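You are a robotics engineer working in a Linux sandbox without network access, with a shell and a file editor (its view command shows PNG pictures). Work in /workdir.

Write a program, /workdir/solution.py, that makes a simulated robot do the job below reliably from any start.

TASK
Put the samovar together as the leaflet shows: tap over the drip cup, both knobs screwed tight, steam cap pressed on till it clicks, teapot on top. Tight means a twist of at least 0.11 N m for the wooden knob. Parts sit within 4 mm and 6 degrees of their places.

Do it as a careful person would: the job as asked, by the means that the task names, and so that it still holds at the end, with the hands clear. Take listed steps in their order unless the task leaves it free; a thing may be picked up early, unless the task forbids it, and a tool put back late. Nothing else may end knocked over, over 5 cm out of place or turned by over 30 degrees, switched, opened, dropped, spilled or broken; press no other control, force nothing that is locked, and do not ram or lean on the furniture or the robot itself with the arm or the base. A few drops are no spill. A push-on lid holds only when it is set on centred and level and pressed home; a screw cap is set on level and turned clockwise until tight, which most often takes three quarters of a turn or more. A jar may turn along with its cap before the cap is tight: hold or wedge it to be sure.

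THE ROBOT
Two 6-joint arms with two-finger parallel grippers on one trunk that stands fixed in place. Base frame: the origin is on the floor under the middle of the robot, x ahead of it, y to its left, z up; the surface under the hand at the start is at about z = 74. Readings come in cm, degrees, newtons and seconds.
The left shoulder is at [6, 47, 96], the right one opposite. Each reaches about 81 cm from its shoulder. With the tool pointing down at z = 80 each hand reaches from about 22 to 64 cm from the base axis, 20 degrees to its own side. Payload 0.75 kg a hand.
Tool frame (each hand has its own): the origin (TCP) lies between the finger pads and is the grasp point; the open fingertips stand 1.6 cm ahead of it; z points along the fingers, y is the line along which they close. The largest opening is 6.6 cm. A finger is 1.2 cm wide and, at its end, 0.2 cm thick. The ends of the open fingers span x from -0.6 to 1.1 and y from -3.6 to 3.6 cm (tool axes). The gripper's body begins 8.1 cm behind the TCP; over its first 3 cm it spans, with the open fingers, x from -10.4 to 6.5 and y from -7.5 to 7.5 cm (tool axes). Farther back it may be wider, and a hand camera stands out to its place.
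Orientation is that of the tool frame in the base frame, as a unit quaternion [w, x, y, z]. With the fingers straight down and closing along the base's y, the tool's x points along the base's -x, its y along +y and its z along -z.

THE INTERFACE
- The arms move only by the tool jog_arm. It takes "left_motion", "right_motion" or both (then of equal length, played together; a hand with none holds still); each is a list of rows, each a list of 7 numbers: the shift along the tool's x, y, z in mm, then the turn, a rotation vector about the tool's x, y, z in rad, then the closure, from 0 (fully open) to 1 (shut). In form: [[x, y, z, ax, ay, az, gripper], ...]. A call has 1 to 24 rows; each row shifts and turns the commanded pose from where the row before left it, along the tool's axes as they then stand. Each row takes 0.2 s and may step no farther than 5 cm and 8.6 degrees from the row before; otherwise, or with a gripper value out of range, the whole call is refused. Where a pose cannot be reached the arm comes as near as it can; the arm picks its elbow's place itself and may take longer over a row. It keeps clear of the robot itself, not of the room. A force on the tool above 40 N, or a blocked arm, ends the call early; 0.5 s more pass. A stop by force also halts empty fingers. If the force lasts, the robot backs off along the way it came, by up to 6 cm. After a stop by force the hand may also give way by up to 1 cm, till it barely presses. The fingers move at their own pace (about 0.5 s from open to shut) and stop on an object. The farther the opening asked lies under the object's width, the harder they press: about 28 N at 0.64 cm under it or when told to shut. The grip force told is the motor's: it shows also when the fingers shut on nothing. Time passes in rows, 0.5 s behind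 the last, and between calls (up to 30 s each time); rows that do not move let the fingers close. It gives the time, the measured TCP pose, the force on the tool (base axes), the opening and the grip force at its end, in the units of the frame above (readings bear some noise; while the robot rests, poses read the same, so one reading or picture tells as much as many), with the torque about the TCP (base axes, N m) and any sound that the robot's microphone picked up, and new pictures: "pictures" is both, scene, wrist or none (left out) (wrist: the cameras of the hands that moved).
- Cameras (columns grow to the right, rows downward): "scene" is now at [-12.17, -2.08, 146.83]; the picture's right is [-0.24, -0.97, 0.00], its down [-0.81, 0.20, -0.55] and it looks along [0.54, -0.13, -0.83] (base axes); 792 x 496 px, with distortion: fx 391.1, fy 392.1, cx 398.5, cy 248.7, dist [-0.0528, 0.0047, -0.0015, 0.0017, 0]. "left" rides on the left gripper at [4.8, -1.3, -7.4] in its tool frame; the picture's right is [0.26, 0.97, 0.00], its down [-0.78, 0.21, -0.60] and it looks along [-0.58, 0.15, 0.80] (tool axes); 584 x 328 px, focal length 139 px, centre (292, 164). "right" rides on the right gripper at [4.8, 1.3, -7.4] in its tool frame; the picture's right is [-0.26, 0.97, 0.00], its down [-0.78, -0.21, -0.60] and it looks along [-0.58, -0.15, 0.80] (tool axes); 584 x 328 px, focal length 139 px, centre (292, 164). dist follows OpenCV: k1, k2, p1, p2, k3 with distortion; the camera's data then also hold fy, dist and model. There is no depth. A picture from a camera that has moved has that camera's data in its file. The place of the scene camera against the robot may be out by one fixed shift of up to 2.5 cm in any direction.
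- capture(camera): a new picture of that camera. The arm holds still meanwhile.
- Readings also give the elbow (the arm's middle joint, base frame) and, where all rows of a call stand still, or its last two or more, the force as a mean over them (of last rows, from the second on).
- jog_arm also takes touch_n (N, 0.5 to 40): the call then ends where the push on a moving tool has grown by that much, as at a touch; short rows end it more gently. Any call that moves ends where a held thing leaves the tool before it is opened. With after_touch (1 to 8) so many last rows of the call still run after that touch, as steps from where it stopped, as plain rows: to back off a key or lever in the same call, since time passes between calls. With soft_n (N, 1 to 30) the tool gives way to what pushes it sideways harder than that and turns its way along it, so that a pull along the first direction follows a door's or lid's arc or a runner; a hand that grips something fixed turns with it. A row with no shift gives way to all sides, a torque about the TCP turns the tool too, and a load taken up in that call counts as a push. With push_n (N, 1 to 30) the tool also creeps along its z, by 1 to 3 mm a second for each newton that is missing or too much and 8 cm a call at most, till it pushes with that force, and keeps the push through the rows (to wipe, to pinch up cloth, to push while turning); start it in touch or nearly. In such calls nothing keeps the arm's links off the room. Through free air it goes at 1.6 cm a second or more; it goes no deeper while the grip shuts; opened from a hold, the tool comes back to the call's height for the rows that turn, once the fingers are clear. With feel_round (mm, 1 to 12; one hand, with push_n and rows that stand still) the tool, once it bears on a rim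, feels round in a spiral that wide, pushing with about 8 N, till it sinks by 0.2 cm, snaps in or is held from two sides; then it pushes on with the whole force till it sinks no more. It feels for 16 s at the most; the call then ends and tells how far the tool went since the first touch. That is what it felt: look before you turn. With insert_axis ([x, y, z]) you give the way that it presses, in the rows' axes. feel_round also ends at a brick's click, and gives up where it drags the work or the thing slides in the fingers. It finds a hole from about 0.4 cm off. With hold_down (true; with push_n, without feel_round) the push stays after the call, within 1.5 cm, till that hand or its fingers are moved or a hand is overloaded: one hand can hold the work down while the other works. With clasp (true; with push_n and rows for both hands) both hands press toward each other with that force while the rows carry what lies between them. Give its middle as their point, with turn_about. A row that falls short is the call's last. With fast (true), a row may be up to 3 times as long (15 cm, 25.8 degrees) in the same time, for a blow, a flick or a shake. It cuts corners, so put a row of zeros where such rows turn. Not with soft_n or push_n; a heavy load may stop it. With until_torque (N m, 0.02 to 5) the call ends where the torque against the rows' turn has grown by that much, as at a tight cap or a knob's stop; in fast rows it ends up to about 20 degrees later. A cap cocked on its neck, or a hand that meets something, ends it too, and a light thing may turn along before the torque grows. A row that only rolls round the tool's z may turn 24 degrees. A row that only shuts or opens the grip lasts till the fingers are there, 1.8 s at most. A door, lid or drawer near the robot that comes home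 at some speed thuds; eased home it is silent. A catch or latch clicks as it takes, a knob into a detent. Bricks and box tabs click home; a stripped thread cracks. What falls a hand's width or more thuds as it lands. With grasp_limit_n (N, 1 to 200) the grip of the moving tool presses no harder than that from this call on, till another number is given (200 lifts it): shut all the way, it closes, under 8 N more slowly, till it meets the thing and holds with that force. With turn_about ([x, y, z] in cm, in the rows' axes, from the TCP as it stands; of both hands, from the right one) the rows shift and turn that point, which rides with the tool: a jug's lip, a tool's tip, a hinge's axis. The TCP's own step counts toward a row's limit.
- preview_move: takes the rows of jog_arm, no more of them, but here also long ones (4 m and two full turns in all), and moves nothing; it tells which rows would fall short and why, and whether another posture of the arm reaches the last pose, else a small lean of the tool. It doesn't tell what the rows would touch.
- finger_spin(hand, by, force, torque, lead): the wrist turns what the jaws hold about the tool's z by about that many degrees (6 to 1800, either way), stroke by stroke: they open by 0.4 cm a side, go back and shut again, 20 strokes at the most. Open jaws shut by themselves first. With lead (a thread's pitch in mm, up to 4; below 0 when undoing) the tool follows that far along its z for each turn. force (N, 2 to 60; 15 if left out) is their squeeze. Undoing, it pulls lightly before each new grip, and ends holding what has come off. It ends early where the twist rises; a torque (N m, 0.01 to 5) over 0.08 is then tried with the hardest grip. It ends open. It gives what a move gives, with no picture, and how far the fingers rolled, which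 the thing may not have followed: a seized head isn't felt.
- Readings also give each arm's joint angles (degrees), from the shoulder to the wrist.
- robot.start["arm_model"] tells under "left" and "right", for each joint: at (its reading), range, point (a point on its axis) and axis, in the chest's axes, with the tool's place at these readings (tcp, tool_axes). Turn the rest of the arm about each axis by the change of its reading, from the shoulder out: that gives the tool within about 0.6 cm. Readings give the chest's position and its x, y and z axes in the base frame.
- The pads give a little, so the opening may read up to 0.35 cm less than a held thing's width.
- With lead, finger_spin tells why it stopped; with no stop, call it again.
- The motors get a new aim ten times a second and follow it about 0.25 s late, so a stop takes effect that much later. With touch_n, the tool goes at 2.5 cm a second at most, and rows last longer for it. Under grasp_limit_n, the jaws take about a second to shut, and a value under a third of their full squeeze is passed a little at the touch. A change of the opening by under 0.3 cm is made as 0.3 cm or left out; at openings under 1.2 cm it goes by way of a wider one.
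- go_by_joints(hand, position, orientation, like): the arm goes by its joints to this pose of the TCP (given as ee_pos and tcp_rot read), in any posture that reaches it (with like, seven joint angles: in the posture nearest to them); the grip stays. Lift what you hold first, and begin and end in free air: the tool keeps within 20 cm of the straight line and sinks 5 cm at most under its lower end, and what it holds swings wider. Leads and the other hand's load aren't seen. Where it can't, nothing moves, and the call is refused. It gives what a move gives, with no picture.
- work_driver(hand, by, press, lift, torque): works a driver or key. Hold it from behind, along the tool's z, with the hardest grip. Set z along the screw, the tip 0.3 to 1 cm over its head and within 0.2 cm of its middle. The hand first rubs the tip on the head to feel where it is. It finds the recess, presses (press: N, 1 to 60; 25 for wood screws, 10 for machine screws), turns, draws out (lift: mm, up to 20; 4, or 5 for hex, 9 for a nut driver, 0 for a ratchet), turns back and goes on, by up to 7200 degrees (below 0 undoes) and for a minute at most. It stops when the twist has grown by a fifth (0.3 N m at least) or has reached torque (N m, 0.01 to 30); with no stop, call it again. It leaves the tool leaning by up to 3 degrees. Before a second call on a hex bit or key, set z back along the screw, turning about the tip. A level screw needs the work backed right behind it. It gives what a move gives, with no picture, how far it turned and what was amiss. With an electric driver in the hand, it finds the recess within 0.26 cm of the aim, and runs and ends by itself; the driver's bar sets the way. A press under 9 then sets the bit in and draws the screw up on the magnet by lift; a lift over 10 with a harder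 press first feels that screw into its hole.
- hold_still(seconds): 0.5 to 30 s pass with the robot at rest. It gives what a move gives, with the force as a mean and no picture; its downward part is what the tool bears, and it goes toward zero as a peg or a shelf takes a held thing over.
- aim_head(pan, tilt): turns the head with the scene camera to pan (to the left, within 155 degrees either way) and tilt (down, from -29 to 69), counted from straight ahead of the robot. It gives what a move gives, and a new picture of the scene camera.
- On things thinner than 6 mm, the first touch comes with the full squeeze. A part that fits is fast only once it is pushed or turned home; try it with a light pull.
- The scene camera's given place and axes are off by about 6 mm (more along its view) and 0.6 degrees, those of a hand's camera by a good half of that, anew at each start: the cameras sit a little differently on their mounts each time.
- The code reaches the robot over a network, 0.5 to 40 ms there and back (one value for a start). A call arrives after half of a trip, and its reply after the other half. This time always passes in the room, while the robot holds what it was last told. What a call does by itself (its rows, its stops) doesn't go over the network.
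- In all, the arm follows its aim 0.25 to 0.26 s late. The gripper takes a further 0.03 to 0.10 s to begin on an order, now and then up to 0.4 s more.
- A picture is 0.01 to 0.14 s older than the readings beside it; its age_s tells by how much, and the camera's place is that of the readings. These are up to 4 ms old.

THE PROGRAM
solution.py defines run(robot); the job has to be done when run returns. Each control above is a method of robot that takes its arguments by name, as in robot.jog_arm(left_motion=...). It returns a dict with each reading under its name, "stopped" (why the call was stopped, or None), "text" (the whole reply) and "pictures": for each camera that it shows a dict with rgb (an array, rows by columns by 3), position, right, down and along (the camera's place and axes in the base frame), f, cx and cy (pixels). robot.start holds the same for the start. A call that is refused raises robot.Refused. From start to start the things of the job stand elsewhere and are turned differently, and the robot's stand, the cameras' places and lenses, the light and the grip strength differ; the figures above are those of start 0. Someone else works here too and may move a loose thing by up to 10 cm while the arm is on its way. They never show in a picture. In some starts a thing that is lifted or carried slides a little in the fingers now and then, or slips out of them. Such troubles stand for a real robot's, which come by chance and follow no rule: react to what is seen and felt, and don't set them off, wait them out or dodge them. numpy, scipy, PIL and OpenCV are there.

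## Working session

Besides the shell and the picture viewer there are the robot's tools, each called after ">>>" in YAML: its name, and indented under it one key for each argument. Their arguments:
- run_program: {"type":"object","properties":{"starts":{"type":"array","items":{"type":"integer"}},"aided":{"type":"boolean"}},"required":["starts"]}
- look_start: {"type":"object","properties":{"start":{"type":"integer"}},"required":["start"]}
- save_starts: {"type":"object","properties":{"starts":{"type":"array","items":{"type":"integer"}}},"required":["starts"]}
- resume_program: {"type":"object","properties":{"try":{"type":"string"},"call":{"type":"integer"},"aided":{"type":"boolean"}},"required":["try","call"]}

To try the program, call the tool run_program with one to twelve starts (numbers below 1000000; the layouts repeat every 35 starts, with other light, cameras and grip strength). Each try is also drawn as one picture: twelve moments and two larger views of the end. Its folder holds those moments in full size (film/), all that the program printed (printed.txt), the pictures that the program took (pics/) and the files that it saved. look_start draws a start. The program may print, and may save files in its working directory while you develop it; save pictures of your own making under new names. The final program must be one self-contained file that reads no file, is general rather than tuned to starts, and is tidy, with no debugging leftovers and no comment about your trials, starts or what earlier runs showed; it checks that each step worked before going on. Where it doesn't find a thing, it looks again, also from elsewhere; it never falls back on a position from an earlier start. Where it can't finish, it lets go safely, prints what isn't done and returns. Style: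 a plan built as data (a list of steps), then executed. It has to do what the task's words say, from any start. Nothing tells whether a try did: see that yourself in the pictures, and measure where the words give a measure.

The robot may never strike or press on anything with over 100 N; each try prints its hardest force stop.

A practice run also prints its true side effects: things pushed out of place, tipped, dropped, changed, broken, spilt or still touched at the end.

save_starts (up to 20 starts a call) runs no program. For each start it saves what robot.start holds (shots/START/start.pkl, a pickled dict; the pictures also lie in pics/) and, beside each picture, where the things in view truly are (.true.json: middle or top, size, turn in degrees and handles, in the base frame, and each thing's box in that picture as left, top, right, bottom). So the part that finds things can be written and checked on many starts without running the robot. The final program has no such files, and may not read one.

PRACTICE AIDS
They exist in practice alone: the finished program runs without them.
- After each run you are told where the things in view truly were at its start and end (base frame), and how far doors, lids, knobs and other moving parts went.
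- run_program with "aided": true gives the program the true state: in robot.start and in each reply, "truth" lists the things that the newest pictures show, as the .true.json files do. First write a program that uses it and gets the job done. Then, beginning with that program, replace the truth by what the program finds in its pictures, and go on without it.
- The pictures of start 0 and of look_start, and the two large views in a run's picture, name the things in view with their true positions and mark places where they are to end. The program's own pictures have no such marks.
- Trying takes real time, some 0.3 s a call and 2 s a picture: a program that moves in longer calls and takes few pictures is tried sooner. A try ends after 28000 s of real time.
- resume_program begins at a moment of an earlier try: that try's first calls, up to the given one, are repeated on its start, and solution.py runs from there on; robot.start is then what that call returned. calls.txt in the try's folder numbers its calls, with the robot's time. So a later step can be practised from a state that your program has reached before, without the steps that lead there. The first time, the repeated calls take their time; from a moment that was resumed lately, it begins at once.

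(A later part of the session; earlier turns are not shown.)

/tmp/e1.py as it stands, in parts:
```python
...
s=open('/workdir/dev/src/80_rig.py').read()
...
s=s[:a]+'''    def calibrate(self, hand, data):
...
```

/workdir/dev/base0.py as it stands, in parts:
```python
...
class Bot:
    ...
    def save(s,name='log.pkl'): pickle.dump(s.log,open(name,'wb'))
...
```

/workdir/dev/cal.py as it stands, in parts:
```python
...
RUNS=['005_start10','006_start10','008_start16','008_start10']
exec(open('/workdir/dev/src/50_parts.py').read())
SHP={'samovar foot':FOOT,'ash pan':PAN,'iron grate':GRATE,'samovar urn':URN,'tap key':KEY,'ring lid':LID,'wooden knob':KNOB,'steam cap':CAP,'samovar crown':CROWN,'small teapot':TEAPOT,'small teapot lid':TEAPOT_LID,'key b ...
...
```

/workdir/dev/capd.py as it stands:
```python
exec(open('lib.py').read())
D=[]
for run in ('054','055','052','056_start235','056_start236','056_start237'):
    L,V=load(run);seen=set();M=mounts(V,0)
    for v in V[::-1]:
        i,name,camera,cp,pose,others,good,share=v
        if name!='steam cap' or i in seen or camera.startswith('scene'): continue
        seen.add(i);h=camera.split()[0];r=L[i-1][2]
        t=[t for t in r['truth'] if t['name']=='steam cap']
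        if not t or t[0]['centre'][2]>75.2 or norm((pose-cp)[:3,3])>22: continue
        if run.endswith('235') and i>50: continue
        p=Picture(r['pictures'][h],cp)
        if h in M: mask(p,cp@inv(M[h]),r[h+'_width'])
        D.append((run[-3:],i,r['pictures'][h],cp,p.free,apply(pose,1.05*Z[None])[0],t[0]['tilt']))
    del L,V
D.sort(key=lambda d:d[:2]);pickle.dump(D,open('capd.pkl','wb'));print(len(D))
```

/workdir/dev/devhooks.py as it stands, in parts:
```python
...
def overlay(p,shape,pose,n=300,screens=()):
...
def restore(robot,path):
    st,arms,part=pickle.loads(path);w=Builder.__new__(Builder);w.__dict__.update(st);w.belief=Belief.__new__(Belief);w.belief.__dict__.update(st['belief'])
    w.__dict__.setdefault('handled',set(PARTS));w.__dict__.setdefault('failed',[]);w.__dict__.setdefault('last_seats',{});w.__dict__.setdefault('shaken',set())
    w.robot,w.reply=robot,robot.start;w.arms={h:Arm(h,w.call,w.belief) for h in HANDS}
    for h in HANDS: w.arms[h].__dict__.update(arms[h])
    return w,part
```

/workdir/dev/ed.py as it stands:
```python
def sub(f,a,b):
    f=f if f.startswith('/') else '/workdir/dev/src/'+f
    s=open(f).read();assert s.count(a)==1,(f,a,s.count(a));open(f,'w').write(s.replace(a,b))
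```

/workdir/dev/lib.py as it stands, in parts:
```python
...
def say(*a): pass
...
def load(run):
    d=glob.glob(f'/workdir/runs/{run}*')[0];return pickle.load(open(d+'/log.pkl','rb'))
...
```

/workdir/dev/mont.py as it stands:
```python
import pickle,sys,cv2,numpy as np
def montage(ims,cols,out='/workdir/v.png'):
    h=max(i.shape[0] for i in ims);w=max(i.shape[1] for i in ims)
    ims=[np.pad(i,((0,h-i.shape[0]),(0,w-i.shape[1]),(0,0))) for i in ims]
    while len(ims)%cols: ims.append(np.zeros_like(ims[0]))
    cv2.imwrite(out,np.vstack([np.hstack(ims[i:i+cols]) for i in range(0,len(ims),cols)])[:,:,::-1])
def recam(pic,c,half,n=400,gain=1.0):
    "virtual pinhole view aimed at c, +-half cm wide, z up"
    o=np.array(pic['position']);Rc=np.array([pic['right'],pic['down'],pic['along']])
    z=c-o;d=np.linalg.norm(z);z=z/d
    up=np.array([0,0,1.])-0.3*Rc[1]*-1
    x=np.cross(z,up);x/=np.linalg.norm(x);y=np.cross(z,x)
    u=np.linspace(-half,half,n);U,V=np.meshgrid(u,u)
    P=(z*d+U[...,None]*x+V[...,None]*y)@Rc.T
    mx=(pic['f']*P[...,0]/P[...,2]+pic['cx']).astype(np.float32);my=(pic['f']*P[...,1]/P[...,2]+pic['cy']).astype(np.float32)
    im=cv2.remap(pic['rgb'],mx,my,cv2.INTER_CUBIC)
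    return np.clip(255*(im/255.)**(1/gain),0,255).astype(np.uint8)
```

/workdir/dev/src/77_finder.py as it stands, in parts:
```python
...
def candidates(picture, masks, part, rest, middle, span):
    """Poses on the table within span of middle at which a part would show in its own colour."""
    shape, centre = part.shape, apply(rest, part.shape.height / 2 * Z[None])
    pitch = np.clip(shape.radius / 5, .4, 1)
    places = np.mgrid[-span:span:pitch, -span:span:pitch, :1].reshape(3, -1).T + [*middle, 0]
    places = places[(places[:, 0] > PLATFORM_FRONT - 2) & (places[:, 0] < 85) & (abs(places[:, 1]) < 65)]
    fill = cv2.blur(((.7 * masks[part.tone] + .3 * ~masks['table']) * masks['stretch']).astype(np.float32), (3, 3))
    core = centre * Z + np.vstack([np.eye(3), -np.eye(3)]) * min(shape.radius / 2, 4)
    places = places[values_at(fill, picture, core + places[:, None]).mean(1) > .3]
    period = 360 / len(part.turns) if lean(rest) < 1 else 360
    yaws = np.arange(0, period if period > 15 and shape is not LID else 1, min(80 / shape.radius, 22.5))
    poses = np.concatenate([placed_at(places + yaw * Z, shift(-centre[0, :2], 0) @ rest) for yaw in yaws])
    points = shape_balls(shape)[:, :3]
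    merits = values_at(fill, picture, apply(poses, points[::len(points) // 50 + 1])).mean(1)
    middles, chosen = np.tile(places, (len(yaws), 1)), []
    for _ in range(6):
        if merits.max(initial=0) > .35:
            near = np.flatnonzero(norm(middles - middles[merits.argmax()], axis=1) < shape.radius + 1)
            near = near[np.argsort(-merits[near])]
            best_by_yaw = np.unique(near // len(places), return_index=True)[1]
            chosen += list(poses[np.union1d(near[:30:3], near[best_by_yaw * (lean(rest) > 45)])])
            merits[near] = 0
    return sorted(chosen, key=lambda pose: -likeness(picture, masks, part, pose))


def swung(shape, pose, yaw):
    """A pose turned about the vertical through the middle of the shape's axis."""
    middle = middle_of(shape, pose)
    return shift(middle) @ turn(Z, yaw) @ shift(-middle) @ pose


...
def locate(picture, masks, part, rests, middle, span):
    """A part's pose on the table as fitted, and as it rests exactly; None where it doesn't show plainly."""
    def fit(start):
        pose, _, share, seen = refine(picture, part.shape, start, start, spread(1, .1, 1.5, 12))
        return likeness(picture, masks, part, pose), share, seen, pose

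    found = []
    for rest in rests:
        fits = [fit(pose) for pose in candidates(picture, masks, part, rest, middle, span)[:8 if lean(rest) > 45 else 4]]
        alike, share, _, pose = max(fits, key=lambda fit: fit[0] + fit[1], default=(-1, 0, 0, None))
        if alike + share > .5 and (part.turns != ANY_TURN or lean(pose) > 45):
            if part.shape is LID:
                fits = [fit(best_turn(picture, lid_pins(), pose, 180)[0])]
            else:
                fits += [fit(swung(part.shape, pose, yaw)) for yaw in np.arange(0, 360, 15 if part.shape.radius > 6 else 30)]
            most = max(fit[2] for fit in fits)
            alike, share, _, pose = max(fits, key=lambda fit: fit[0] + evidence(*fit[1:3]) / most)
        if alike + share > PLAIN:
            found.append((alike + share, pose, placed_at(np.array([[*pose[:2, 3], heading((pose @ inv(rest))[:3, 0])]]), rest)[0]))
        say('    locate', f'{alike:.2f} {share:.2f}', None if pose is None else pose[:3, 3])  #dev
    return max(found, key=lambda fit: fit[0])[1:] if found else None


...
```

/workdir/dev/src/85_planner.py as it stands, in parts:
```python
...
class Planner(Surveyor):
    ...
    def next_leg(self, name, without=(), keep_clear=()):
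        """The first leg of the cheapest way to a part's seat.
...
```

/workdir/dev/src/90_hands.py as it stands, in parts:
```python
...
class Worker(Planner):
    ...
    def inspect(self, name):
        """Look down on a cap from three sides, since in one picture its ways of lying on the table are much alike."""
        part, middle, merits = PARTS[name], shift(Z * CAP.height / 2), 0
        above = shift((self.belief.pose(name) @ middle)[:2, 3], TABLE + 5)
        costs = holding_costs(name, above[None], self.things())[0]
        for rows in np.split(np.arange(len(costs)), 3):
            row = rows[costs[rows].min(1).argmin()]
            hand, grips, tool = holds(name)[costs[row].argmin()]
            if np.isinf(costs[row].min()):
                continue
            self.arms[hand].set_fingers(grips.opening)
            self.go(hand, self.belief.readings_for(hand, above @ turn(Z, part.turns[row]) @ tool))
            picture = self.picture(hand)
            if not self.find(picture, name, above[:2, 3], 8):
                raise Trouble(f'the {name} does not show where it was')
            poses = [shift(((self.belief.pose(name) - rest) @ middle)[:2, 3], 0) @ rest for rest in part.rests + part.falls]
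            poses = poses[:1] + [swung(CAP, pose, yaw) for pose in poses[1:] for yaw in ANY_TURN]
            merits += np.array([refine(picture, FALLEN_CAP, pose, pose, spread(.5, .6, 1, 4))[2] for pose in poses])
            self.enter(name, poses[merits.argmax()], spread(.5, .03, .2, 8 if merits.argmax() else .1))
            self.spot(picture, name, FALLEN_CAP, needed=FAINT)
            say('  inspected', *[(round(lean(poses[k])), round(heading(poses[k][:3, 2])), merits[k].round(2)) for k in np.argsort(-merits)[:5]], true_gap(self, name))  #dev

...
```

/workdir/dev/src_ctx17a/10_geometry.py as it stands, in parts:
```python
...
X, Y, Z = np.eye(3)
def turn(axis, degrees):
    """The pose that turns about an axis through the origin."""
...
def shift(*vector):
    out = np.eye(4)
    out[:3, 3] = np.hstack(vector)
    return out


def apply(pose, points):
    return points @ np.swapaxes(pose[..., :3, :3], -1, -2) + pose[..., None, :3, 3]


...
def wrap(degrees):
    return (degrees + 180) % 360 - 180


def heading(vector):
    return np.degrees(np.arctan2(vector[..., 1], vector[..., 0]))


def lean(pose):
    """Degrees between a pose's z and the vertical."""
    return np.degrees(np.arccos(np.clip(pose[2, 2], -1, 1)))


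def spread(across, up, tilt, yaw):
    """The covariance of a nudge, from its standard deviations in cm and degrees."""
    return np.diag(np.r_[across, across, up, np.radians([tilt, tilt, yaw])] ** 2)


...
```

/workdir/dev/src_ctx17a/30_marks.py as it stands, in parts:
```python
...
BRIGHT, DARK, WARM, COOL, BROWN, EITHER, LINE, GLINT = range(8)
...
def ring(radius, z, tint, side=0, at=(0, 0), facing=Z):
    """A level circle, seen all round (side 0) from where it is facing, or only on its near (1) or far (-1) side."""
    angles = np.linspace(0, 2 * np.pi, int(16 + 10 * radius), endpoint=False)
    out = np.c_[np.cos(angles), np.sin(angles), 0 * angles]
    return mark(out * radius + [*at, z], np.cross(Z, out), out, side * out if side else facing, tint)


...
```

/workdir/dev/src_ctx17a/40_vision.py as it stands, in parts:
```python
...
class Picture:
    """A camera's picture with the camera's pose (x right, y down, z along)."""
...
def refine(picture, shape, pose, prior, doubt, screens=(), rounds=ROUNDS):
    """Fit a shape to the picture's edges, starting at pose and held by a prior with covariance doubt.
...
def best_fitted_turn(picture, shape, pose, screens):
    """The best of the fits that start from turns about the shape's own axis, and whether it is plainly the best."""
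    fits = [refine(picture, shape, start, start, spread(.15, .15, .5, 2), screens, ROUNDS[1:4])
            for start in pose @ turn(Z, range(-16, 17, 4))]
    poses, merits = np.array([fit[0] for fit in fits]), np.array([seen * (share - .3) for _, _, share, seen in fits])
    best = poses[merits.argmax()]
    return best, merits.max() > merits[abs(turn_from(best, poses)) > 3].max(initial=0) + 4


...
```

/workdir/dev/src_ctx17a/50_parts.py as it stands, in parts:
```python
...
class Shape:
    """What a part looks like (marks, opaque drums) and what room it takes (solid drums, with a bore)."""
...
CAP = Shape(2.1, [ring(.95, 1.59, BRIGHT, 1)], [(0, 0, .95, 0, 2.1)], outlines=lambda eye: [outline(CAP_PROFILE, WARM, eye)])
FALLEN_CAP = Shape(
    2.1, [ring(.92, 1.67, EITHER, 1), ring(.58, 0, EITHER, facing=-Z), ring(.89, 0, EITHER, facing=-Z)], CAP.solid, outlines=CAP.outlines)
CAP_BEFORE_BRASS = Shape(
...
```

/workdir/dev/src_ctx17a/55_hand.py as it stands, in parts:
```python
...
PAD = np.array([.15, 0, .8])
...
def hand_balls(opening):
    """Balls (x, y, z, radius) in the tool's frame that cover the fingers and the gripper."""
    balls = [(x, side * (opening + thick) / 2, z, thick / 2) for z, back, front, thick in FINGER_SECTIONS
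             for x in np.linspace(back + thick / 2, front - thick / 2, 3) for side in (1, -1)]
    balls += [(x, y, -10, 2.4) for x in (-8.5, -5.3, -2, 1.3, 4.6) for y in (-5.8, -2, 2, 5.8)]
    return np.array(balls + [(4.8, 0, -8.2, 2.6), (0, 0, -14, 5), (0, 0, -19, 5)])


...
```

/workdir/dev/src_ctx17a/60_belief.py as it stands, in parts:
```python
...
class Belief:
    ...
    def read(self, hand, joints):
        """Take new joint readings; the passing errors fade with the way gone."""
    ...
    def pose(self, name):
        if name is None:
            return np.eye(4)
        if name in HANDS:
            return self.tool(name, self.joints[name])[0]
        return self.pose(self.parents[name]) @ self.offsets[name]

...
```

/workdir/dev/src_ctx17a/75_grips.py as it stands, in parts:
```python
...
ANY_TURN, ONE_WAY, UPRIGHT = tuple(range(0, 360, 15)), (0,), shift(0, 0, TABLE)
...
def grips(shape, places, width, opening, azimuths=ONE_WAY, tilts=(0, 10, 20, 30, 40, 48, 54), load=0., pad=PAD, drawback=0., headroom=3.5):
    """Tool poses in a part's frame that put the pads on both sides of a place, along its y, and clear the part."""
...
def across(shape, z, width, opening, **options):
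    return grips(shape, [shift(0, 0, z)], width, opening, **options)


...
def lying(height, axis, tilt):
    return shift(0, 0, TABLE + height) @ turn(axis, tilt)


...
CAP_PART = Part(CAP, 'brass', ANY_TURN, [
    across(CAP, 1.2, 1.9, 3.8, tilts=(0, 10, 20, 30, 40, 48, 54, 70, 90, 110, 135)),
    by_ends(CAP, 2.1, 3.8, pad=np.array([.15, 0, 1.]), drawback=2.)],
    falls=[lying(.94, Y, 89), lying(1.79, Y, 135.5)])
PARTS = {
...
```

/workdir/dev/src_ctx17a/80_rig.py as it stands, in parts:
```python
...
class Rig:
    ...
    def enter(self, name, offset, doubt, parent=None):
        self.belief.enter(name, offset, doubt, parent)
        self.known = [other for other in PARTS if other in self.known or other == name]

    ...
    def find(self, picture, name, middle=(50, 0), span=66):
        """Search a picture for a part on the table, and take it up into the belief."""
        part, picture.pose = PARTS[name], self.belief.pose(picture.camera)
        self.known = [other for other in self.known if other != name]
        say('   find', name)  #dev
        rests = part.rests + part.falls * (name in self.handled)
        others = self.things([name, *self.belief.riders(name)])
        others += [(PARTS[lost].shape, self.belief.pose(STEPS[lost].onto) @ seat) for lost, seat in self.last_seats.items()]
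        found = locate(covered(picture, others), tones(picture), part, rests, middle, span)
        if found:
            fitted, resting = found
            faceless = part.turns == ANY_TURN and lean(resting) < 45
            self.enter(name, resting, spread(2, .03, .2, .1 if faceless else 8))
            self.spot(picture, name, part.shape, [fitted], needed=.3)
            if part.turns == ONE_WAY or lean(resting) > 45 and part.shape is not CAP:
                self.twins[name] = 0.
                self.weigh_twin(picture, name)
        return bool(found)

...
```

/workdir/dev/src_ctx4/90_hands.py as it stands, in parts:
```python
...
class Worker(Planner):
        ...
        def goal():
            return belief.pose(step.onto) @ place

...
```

```bash
cd /workdir/dev; grep -h "inspected" ../runs/057_start23[67]/say.txt | sed 's/np.float64//g' | awk '{print $1,$3,$4,$5, $(NF-12),$(NF-11),$(NF-10),$(NF-9),$(NF-8),$(NF-7),$(NF-6),$(NF-5)}'
sed -e "s/('054','055','052','056_start235','056_start236','056_start237')/('057_start236','057_start237')/; s/capd.pkl/capd2.pkl/; s/run\[-3:\]/'b'+run[-3:]/" capd.py > capd2.py; python3 capd2.py
cat > capv.py <<'E'
exec(open('lib.py').read())
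D={d[:2]:d for d in pickle.load(open('capd2.pkl','rb'))}
ims=[]
for i in (86,91,94,47,52,56):
    _,_,data,cp,free,c,tilt=D['b236',i];p=Picture(data,cp)
    ims.append(overlay(p,Shape(2.1,[np.zeros((0,13))],CAP.solid),shift(c[:2],74)))
from PIL import Image
Image.fromarray(np.vstack([np.hstack(ims[:3]),np.hstack(ims[3:])])).save('/workdir/v.png')
E
python3 capv.py
```

```text
[47] (0, 0, (0.83)) c [37.7, 26.5, 75.0] tilt 0 yaw -23.0
[52] (0, 0, (1.64)) c [37.7, 26.5, 75.0] tilt 0 yaw -23.0
[56] (0, 0, (2.44)) c [37.7, 26.5, 75.0] tilt 0 yaw -23.0
[86] (0, 0, (0.83)) c [44.3, 18.9, 75.0] tilt 180 yaw -154.0
[91] (0, 0, (1.64)) c [44.3, 18.9, 75.0] tilt 180 yaw -154.0
[94] (0, 0, (2.43)) c [44.3, 18.9, 75.0] tilt 180 yaw -154.0
[139] (89, -105, (0.73)) 76.1] c [44.7, 29.6, 74.9] tilt 90 yaw
[145] (89, -105, (1.42)) 76.1] c [44.7, 29.6, 74.9] tilt 90 yaw
[148] (89, -105, (2.22)) 76.1] c [44.7, 29.6, 74.9] tilt 90 yaw
[55] (89, -45, (0.78)) 76.1] c [44.5, -13.4, 74.9] tilt 90 yaw
[58] (89, -45, (1.63)) 76.1] c [44.5, -13.4, 74.9] tilt 90 yaw
[63] (89, -45, (2.31)) 76.1] c [44.5, -13.4, 74.9] tilt 90 yaw
[78] (89, -45, (0.8)) 76.1] c [44.5, -13.4, 74.9] tilt 90 yaw
[81] (89, -45, (1.65)) 76.1] c [44.5, -13.4, 74.9] tilt 90 yaw
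[86] (89, -45, (2.31)) 76.1] c [44.5, -13.4, 74.9] tilt 90 yaw
[116] (89, 150, (0.58)) c [49.1, -21.2, 74.9] tilt 90 yaw -118.0
[119] (89, 150, (1.23)) c [49.1, -21.2, 74.9] tilt 90 yaw -118.0
[124] (89, 150, (1.93)) c [49.1, -21.2, 74.9] tilt 90 yaw -118.0
[156] (0, 0, (0.76)) 76.1] c [53.0, -23.2, 75.0] tilt 0 yaw
[160] (0, 0, (1.52)) 76.1] c [53.0, -23.2, 75.0] tilt 0 yaw
[166] (0, 0, (2.33)) 76.1] c [53.0, -23.2, 75.0] tilt 0 yaw
[197] (89, 105, (0.83)) c [48.1, -32.7, 74.9] tilt 90 yaw 8.0
[201] (89, 105, (1.37)) c [48.1, -32.7, 74.9] tilt 90 yaw 8.0
[207] (89, 105, (2.15)) c [48.1, -32.7, 74.9] tilt 90 yaw 8.0
[237] (0, 0, (0.57)) [46.6, -24.4, 74.9] tilt 90 yaw -21.0 belief-err
[240] (89, 75, (1.25)) c [46.6, -24.4, 74.9] tilt 90 yaw -21.0
[245] (89, 75, (2.04)) c [46.6, -24.4, 74.9] tilt 90 yaw -21.0
[275] (89, -165, (0.82)) c [52.3, -35.2, 74.9] tilt 90 yaw -72.0
[280] (89, -165, (1.29)) c [52.3, -35.2, 74.9] tilt 90 yaw -72.0
[285] (89, -165, (2.14)) c [52.3, -35.2, 74.9] tilt 90 yaw -72.0
[316] (89, -165, (0.8)) c [52.3, -35.2, 74.9] tilt 90 yaw -72.0
[319] (89, -165, (1.5)) c [52.3, -35.2, 74.9] tilt 90 yaw -72.0
[324] (89, -165, (1.95)) c [52.3, -35.2, 74.9] tilt 90 yaw -72.0
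[356] (89, -120, (0.77)) 76.1] c [59.2, -21.7, 74.9] tilt 90 yaw
[360] (89, -120, (1.61)) 76.1] c [59.2, -21.7, 74.9] tilt 90 yaw
[366] (89, -120, (2.25)) 76.1] c [59.2, -21.7, 74.9] tilt 90 yaw
66
```

View /workdir/v.png

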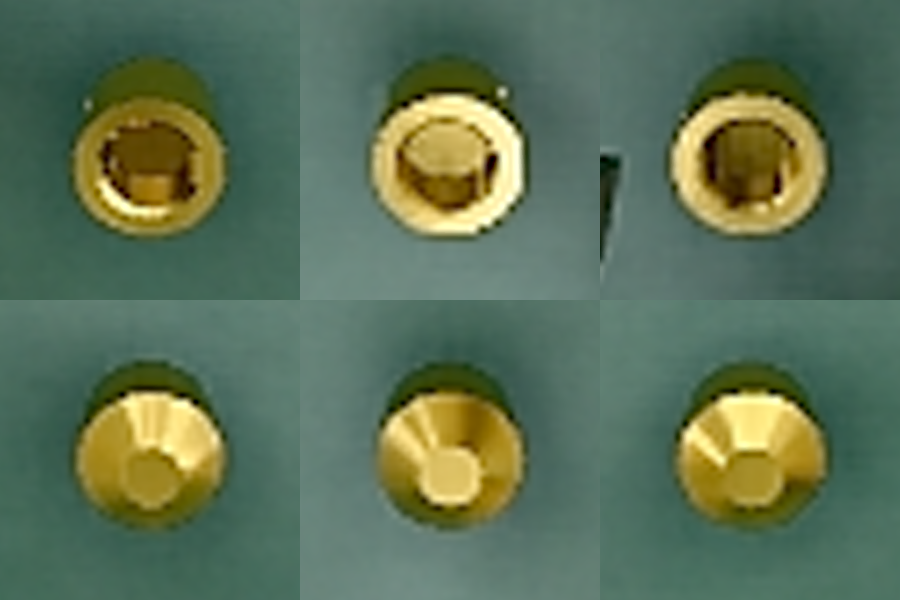

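```bash
cd /workdir/dev; cat src/30_marks.py; cat > capq2.py <<'E'
exec(open('lib.py').read())
D={d[:2]:d for f in ('capd.pkl','capd2.pkl') for d in pickle.load(open(f,'rb'))}
G=[('b236',(86,91,94),180),('b236',(47,52,56),0),('b237',(156,160,166),0)]
U=[k for k,d in D.items() if d[-1]<45]
for r in ('054','055','236','237'): G.append((r,[k[1] for k in U if k[0]==r][:3],0))
G+=[('b237',(55,58,63),89),('b237',(116,119,124),89),('b237',(237,240,245),89),('b237',(316,319,324),89),('052',(950,957,959),136),('237',(77,83,85),136)]
P={}
def test(S):
    for run,ii,tl in G:
        T=[]
        for i in ii:
            _,_,data,cp,free,c,tilt=D[run,i]
            if (run,i) not in P: P[run,i]=Picture(data,cp);P[run,i].free=free
            st=[shift(c[:2],0)@r for r in (UPRIGHT,lying(2.1,Y,180))]
            T.append([refine(P[run,i],S,s,s,spread(.5,.6,1,4))[2] for s in st])
        print(run,tl,np.sum(T,0).round(2),np.diff(T).ravel().round(2))
test(FALLEN_CAP);print()
test(Shape(2.1,[ring(.92,1.67,EITHER,1),ring(.58,0,DARK,facing=-Z),ring(.89,0,EITHER,facing=-Z),ring(.38,2.1,EITHER,facing=Z)],CAP.solid,outlines=CAP.outlines));print()
test(Shape(2.1,[ring(.92,1.67,EITHER,1),ring(.58,0,EITHER,facing=-Z),ring(.89,0,EITHER,facing=-Z),ring(.38,2.1,EITHER,facing=Z)],CAP.solid,outlines=CAP.outlines))
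E
python3 capq2.py
```

```text
# ---------------------------------------------------------------- marks
# A mark is a run of points on a part's edge. Each row holds a point, the edge's direction, the way
# outward across it, the side from which it shows, and the tint in which the inside exceeds the outside.

BRIGHT, DARK, WARM, COOL, BROWN, EITHER, LINE, GLINT = range(8)
TINTS = np.array([[.4, .4, .2], [-.2, -.6, -.2], [.9, -.4, -.5], [-.9, .4, .5], [.5, -1, 0],
                  [.4, .4, .2], [.4, .4, .2], [-.3, -.3, -.4]])


def mark(points, along, outward, facing, tint):
    columns = [np.broadcast_to(column, points.shape) for column in (points, along, outward, facing)]
    return np.hstack(columns + [np.full((len(points), 1), tint)])


def ring(radius, z, tint, side=0, at=(0, 0), facing=Z):
    """A level circle, seen all round (side 0) from where it is facing, or only on its near (1) or far (-1) side."""
    angles = np.linspace(0, 2 * np.pi, int(16 + 10 * radius), endpoint=False)
    out = np.c_[np.cos(angles), np.sin(angles), 0 * angles]
    return mark(out * radius + [*at, z], np.cross(Z, out), out, side * out if side else facing, tint)


def line(start, end, outward, tint, facing=(0, 0, 0), pitch=.4):
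    start, end = np.array(start, float), np.array(end, float)
    count = int(np.ceil(norm(end - start) / pitch)) + 1
    points = np.linspace(start, end, count + 2)[1:-1]
    return mark(points, unit(end - start), np.array(outward, float), np.array(facing, float), tint)


def outline(profile, tint, eye, frame=np.eye(4), ends=True):
    """The outline of a body turned from (radius, z) points, rising, about the z of frame."""
    eye = apply(inv(frame), eye[None])[0]
    rows, faces = [np.zeros((0, 13))], [(0, -1)]
    for (r0, z0), (r1, z1) in zip(profile, profile[1:]):
        flare = (r1 - r0) / (z1 - z0)
        faces.append((1, -flare))
        cosine = (r0 + flare * (eye[2] - z0)) / max(np.hypot(*eye[:2]), 1e-6)
        if abs(cosine) < .97:
            for angle in np.arctan2(eye[1], eye[0]) + np.array([1, -1]) * np.arccos(cosine):
                out = np.array([np.cos(angle), np.sin(angle), 0])
                rows.append(line(out * r0 + Z * z0, out * r1 + Z * z1, out - flare * Z, tint, pitch=.2 + r0 / 12))
    faces.append((0, 1))
    for (radius, z), below, above in list(zip(profile, faces, faces[1:]))[slice(None) if ends else slice(1, -1)]:
        if below[0] * above[1] > below[1] * above[0]:
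            edge = ring(radius, z, tint)
            normals = [unit(edge[:, 6:9] * out + Z * up) for out, up in (below, above)]
            shown = [((eye - edge[:, :3]) * normal).sum(1) > 0 for normal in normals]
            edge[:, 6:9], edge[:, 9:12] = normals[0] + normals[1], 0
            rows.append(edge[shown[0] != shown[1]])
    rows = np.vstack(rows)
    rows[:, :12] = (rows[:, :12].reshape(-1, 3) @ frame[:3, :3].T).reshape(-1, 12)
    rows[:, :3] += frame[:3, 3]
    return rows


def rod(start, end, radius, tint, eye):
    """The two flanks of a round rod."""
    start, end = np.array(start, float), np.array(end, float)
    side = unit(np.cross(end - start, eye - start))
    return np.vstack([line(start + radius * out, end + radius * out, out, tint) for out in (side, -side)])


def hidden(points, eye, drums):
    """Which points lie behind or in upright drums (x, y, radius, bottom, top) as seen from eye."""
    out = np.zeros(len(points), bool)
    ray = eye - points
    rise = np.where(abs(ray[:, 2]) < 1e-6, 1e-6, ray[:, 2])
    flat = np.maximum((ray[:, :2] ** 2).sum(1), 1e-9)
    for x, y, radius, bottom, top in drums:
        cuts = (np.array([[bottom], [top]]) - points[:, 2]) / rise
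        first, last = np.maximum(cuts.min(0), 0), np.minimum(cuts.max(0), 1)
        offset = points[:, :2] - (x, y)
        nearest = np.clip(-(offset * ray[:, :2]).sum(1) / flat, first, np.maximum(first, last))
        out |= (first < last) & (norm(offset + nearest[:, None] * ray[:, :2], axis=1) < radius)
    return out
b236 180 [2.44 2.1 ] [-0.17 -0.07 -0.1 ]
b236 0 [2.44 2.  ] [-0.16 -0.14 -0.14]
b237 0 [2.34 1.85] [-0.17 -0.14 -0.18]
054 0 [1.97 1.55] [-0.13 -0.19 -0.11]
055 0 [2.25 1.63] [-0.21 -0.22 -0.19]
236 0 [2.31 1.62] [-0.15 -0.18 -0.36]
237 0 [1.54 1.19] [-0.15 -0.19]
b237 89 [1.4  1.26] [ 0.05 -0.05 -0.15]
b237 89 [1.6  1.19] [-0.05 -0.2  -0.17]
b237 89 [1.59 1.3 ] [-0.12 -0.15 -0.02]
b237 89 [1.43 1.12] [-0.06 -0.07 -0.17]
052 136 [1.35 0.88] [-0.18 -0.19 -0.11]
237 136 [1.38 1.39] [-0.01  0.01  0.01]

b236 180 [2.12 2.09] [-0.01  0.03 -0.05]
b236 0 [2.45 1.75] [-0.26 -0.21 -0.23]
b237 0 [2.36 1.67] [-0.23 -0.24 -0.22]
054 0 [1.92 1.31] [-0.25 -0.21 -0.14]
055 0 [2.18 1.46] [-0.27 -0.21 -0.24]
236 0 [2.18 1.7 ] [-0.15 -0.18 -0.15]
237 0 [1.52 1.06] [-0.21 -0.26]
b237 89 [1.3  1.17] [ 0.07 -0.09 -0.11]
b237 89 [1.5  1.09] [-0.15 -0.07 -0.19]
b237 89 [1.46 1.22] [-0.13 -0.09 -0.02]
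b237 89 [1.18 0.99] [-0.02 -0.06 -0.11]
052 136 [1.4 1. ] [-0.26 -0.04 -0.09]
237 136 [1.23 1.3 ] [0.04 0.01 0.02]

b236 180 [2.12 2.1 ] [-0.01  0.03 -0.04]
b236 0 [2.45 2.  ] [-0.15 -0.14 -0.15]
b237 0 [2.36 1.85] [-0.17 -0.18 -0.16]
054 0 [1.92 1.55] [-0.12 -0.16 -0.08]
055 0 [2.18 1.63] [-0.2  -0.17 -0.17]
236 0 [2.18 1.62] [-0.11 -0.15 -0.29]
237 0 [1.52 1.19] [-0.14 -0.2 ]
b237 89 [1.3  1.26] [ 0.11 -0.03 -0.11]
b237 89 [1.5  1.19] [-0.09 -0.09 -0.13]
b237 89 [1.46 1.3 ] [-0.09 -0.11  0.04]
b237 89 [1.18 1.12] [-0.01 -0.01 -0.04]
052 136 [1.4  0.88] [-0.26 -0.19 -0.08]
237 136 [1.23 1.39] [0.07 0.04 0.05]
```

```bash
cd /workdir/dev; cat > capq3.py <<'E'
exec(open('lib.py').read())
D={d[:2]:d for f in ('capd.pkl','capd2.pkl') for d in pickle.load(open(f,'rb'))}
G=[('b236',(86,91,94),180,0),('b236',(47,52,56),0,0),('b237',(156,160,166),0,0)]
U=[k for k,d in D.items() if d[-1]<45]
for r in ('054','055','236'): G.append((r,[k[1] for k in U if k[0]==r][:3],0,0))
G2=[('b237',(55,58,63),89,-45),('b237',(116,119,124),89,152),('b237',(237,240,245),89,69),('b237',(316,319,324),89,-162),('052',(950,957,959),136,95),('237',(77,83,85),136,177),('052',(920,924,926),89,-95),('237',(105,112,114),89,-12)]
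P={}
def test(S,G,full):
    out=[]
    for run,ii,tl,ty in G:
        T=0
        for i in ii:
            _,_,data,cp,free,c,tilt=D[run,i]
            if (run,i) not in P: P[run,i]=Picture(data,cp);P[run,i].free=free
            st=[shift(c[:2],0)@turn(Z,yaw)@shift(-apply(rest,1.05*Z[None])[0,:2],0)@rest for rest in [UPRIGHT,lying(2.1,Y,180)]+CAP_PART.falls[:2*full] for yaw in range(0,360 if 179>lean(rest)>1 else 1,20)]
            T=T+np.array([refine(P[run,i],S,s,s,spread(.5,.6,1,4))[2] for s in st])/len(ii)
        ok=np.array([abs(lean(s)-tl)<5 and (tl%180==0 or abs(wrap(heading(s[:3,2])-ty))<32) for s in st])
        out.append((T[ok].max(),T[ok].max()-T[~ok].max()))
    return ' '.join(f'{a*100:.0f}/{b*100:+.0f}' for a,b in out)
def mk(rim,bore,tb,top): return Shape(2.1,[ring(.92,1.67,EITHER,1),ring(bore,0,tb,facing=-Z),ring(rim,0,EITHER,facing=-Z)]+[ring(top,2.1,EITHER)]*(top>0),CAP.solid,outlines=CAP.outlines)
if len(sys.argv)==1:
  for a in itertools.product((.89,.94),(.58,.62,.66),(DARK,EITHER),(0,.36)): print(a,test(mk(*a),G,0),flush=True)
else:
  for a in sys.argv[1:]: print(a,test(mk(*eval(a)),G+G2,1),flush=True)
E
python3 capq3.py
```

```text
(0.89, 0.58, 1, 0) 70/-12 81/+23 78/+22 66/+22 75/+27 77/+20
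(0.89, 0.58, 1, 0.36) 70/+1 78/+20 75/+20 61/+18 70/+22 71/+14
(0.89, 0.58, 5, 0) 70/-11 81/+15 78/+16 66/+14 75/+21 77/+23
(0.89, 0.58, 5, 0.36) 70/+1 78/+12 75/+14 61/+10 70/+16 71/+17
(0.89, 0.62, 1, 0) 72/-9 81/+23 78/+23 66/+26 75/+27 77/+21
(0.89, 0.62, 1, 0.36) 72/+3 78/+20 75/+21 61/+22 70/+22 71/+15
(0.89, 0.62, 5, 0) 73/-8 81/+16 78/+18 66/+14 75/+21 77/+19
(0.89, 0.62, 5, 0.36) 73/+4 78/+13 75/+15 61/+10 70/+17 71/+13
(0.89, 0.66, 1, 0) 70/-11 81/+22 78/+23 66/+28 75/+27 77/+21
(0.89, 0.66, 1, 0.36) 70/+1 78/+20 75/+20 61/+24 70/+22 71/+15
(0.89, 0.66, 5, 0) 72/-9 81/+19 78/+20 66/+15 75/+21 77/+20
(0.89, 0.66, 5, 0.36) 72/+3 78/+17 75/+18 61/+11 70/+16 71/+14
(0.94, 0.58, 1, 0) 70/-12 81/+21 78/+19 66/+14 75/+20 77/+23
(0.94, 0.58, 1, 0.36) 70/+1 78/+18 75/+17 61/+10 70/+15 71/+17
(0.94, 0.58, 5, 0) 70/-11 81/+11 78/+13 66/+9 75/+15 77/+19
(0.94, 0.58, 5, 0.36) 70/+1 78/+8 75/+11 61/+4 70/+10 71/+14
(0.94, 0.62, 1, 0) 72/-9 81/+21 78/+20 66/+19 75/+20 77/+24
(0.94, 0.62, 1, 0.36) 72/+3 78/+18 75/+17 61/+15 70/+15 71/+18
(0.94, 0.62, 5, 0) 73/-8 81/+14 78/+15 66/+9 75/+14 77/+21
(0.94, 0.62, 5, 0.36) 73/+4 78/+11 75/+12 61/+4 70/+10 71/+15
(0.94, 0.66, 1, 0) 73/-8 81/+20 78/+19 66/+19 75/+20 77/+23
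(0.94, 0.66, 1, 0.36) 73/+4 78/+17 75/+17 61/+15 70/+15 71/+18
(0.94, 0.66, 5, 0) 75/-7 81/+17 78/+17 66/+10 75/+15 77/+22
(0.94, 0.66, 5, 0.36) 75/+6 78/+14 75/+14 61/+5 70/+10 71/+16
```

```bash
cd /workdir/dev; python3 capq3.py "(.89,.58,5,0)" "(.89,.62,1,.36)" "(.89,.62,5,.36)" "(.92,.64,5,.36)" "(.92,.62,5,.33)"
```

```text
(.89,.58,5,0) 70/-11 81/+15 78/+16 66/+14 75/+21 77/+23 72/+23 62/+8 66/+13 69/+22 74/+27 63/+17 74/+22 63/+11
(.89,.62,1,.36) 72/+3 78/+20 75/+21 61/+15 70/+22 71/+15 66/+20 59/+10 59/+11 66/+27 62/+16 66/+18 63/+13 55/+6
(.89,.62,5,.36) 73/+4 78/+13 75/+15 61/+10 70/+17 71/+13 69/+18 63/+13 63/+15 66/+24 64/+15 68/+20 63/+10 58/+8
(.92,.64,5,.36) 76/+7 78/+13 75/+12 61/+6 70/+11 71/+14 68/+19 63/+14 63/+15 66/+24 62/+13 72/+24 63/+9 57/+8
(.92,.62,5,.33) 75/+6 72/+4 69/+6 58/+3 66/+8 66/+8 67/+17 63/+16 64/+15 66/+25 63/+15 69/+21 65/+11 58/+11
```

```bash
cd /workdir/dev; cat > e_.py <<'E'
from ed import sub
sub('50_parts.py','''    2.1, [ring(.92, 1.67, EITHER, 1), ring(.58, 0, EITHER, facing=-Z), ring(.89, 0, EITHER, facing=-Z)], CAP.solid, outlines=CAP.outlines)''',
'''    2.1, [ring(.92, 1.67, EITHER, 1), ring(.36, 2.1, EITHER), ring(.64, 0, EITHER, facing=-Z), ring(.92, 0, EITHER, facing=-Z)],
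    CAP.solid, outlines=CAP.outlines)''')
sub('75_grips.py','lying(1.79, Y, 135.5)])','lying(1.79, Y, 135.5), lying(2.1, Y, 180)])')
sub('10_geometry.py','''def spread(''','''def on_end(pose):
    """Whether a pose is upright or upside down."""
    return abs(pose[2, 2]) > .9


def spread(''')
sub('80_rig.py','part.turns == ANY_TURN and lean(resting) < 45','part.turns == ANY_TURN and on_end(resting)')
sub('77_finder.py','360 / len(part.turns) if lean(rest) < 1 else 360','360 / len(part.turns) if on_end(rest) else 360')
sub('77_finder.py','best_by_yaw * (lean(rest) > 45)','best_by_yaw * (not on_end(rest))')
sub('77_finder.py','[:8 if lean(rest) > 45 else 4]','[:4 if on_end(rest) else 8]')
sub('77_finder.py','or lean(pose) > 45):','or not on_end(pose)):')
sub('90_hands.py','''            poses = poses[:1] + [swung(CAP, pose, yaw) for pose in poses[1:] for yaw in ANY_TURN]
''','''            poses = [swung(CAP, pose, yaw) for pose in poses for yaw in (ONE_WAY if on_end(pose) else ANY_TURN)]
''')
sub('90_hands.py','''            self.enter(name, poses[merits.argmax()], spread(.5, .03, .2, 8 if merits.argmax() else .1))
''','''            best = poses[merits.argmax()]
            self.enter(name, best, spread(.5, .03, .2, .1 if on_end(best) else 8))
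''')
E
python3 e_.py; ls cq*.py; ls ../runs/057_start255/*.pkl; grep STEP ../runs/057_start255/say.txt; cat > cq9.py <<'E'
exec(open('lib.py').read())
import re,time
class R: pass
for run in ('057_start255','057_start253'):
    d=f'/workdir/runs/{run}'
    n=[re.match(r'\[(\d+)',l).group(1) for l in open(d+'/say.txt') if 'STEP steam cap' in l][0]
    R.start={'left_width':6.6,'right_width':6.6}
    w,part=restore(R,open(f'{d}/ck{n}.pkl','rb').read());name='steam cap'
    p0=w.belief.pose(name)[:2,3]
    for xy in (p0,(45,30),(35,-30),(55,-25)):
        w.enter(name,shift(xy,0)@lying(2.1,Y,180),spread(.1,.03,.2,.1));print(run,xy)
        for k in range(4):
            leg=w.next_leg(name)
            if np.isinf(leg.cost): print('   none');break
            print('  ',leg.hand,round(leg.cost,1),leg.final,leg.goal[:3,3].round(),round(lean(leg.goal)),round(180-lean(w.belief.pose(name)@leg.grip)),round(180-lean(leg.goal@leg.grip)))
            if leg.final: break
            w.enter(name,leg.goal,spread(.1,.03,.2,.1))
E
python3 cq9.py
```

```text
cq.py
cq2.py
cq3.py
cq4.py
cq5.py
../runs/057_start255/ck155.pkl
../runs/057_start255/ck206.pkl
../runs/057_start255/ck245.pkl
../runs/057_start255/ck292.pkl
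../runs/057_start255/ck3.pkl
../runs/057_start255/ck333.pkl
../runs/057_start255/ck379.pkl
../runs/057_start255/ck512.pkl
../runs/057_start255/ck675.pkl
../runs/057_start255/ck758.pkl
../runs/057_start255/ck792.pkl
../runs/057_start255/ck841.pkl
../runs/057_start255/log.pkl
[3] STEP foot t 4.4
[155] STEP ash pan t 261.6
[206] STEP grate t 340.8
[245] STEP urn t 390.0
[292] STEP tap key t 460.8
[333] STEP ring lid t 512.8
[379] STEP first knob t 577.8
[512] STEP second knob t 748.9
[675] STEP steam cap t 970.5
[758] STEP crown t 1103.3
[792] STEP teapot t 1153.4
[841] STEP teapot lid t 1219.9
057_start255 [ 27.73 -13.19]
   none
057_start255 (45, 30)
   none
057_start255 (35, -30)
   none
057_start255 (55, -25)
   none
057_start253 [60.11 24.87]
   none
057_start253 (45, 30)
   none
057_start253 (35, -30)
   none
057_start253 (55, -25)
   none
```

```bash
cd /workdir/dev; cat > cq10.py <<'E'
exec(open('lib.py').read())
pose=shift(45,30,0)@lying(2.1,Y,180);B=hand_balls(3.8)
print([round(180-lean(t)) for t in CAP_PART.grips[0].tools])
for z in (1.2,1.,.9,.8):
  for pad in (PAD,np.array([.15,0,1.1])):
    g=across(CAP,z,1.9,3.8,tilts=(128,135,143),pad=pad)
    for P in (pose,lying(.94,Y,89),lying(.94,Y,89)@turn(Z,180)):
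        T=P@g.tools
        print(z,pad[2],round(lean(P)),[(round(180-lean(t)),round((apply(t,B[:,:3])[:,2]-B[:,3]).min()-74,2).item()) for t in T if lean(t)>120])
E
python3 cq10.py
```

```text
[135, 110, 90, 70, 54, 48, 40, 30, 20, 10, 0, 10, 20, 30, 40, 48, 54, 70, 90, 110, 135]
1.2 0.8 180 [(37, 0.02), (45, 0.02), (52, -1.67), (52, 0.03), (45, 0.01), (37, -0.01)]
1.2 0.8 89 [(54, -0.11), (46, 0.07), (39, 0.05)]
1.2 0.8 89 [(39, 0.09), (46, -0.16), (54, -2.09)]
1.2 1.1 180 [(37, 0.26), (45, 0.23), (52, -1.48), (52, 0.22), (45, 0.22), (37, 0.23)]
1.2 1.1 89 [(54, 0.07), (46, 0.28), (39, 0.29)]
1.2 1.1 89 [(39, 0.32), (46, 0.05), (54, -1.91)]
1.0 0.8 180 [(37, 0.22), (45, 0.22), (52, -1.47), (52, 0.23), (45, 0.21), (37, 0.19)]
1.0 0.8 89 [(54, -0.11), (46, 0.07), (39, 0.05)]
1.0 0.8 89 [(39, 0.08), (46, -0.16), (54, -2.09)]
1.0 1.1 180 [(37, 0.46), (45, 0.43), (52, -1.28), (52, 0.42), (45, 0.42), (37, 0.43)]
1.0 1.1 89 [(54, 0.06), (46, 0.28), (39, 0.28)]
1.0 1.1 89 [(39, 0.32), (46, 0.05), (54, -1.92)]
0.9 0.8 180 [(37, 0.32), (45, 0.32), (52, -1.37), (52, 0.33), (45, 0.31), (37, 0.29)]
0.9 0.8 89 [(54, -0.12), (46, 0.07), (39, 0.05)]
0.9 0.8 89 [(39, 0.08), (46, -0.16), (54, -2.09)]
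0.9 1.1 180 [(37, 0.56), (45, 0.53), (52, -1.18), (52, 0.52), (45, 0.52), (37, 0.53)]
0.9 1.1 89 [(54, 0.06), (46, 0.27), (39, 0.28)]
0.9 1.1 89 [(39, 0.31), (46, 0.04), (54, -1.92)]
0.8 0.8 180 [(37, 0.42), (45, 0.42), (52, -1.27), (52, 0.43), (45, 0.41), (37, 0.39)]
0.8 0.8 89 [(54, -0.12), (46, 0.06), (39, 0.05)]
0.8 0.8 89 [(39, 0.08), (46, -0.17), (54, -2.1)]
0.8 1.1 180 [(37, 0.66), (45, 0.63), (52, -1.08), (52, 0.62), (45, 0.62), (37, 0.63)]
0.8 1.1 89 [(54, 0.06), (46, 0.27), (39, 0.28)]
0.8 1.1 89 [(39, 0.31), (46, 0.04), (54, -1.92)]
```

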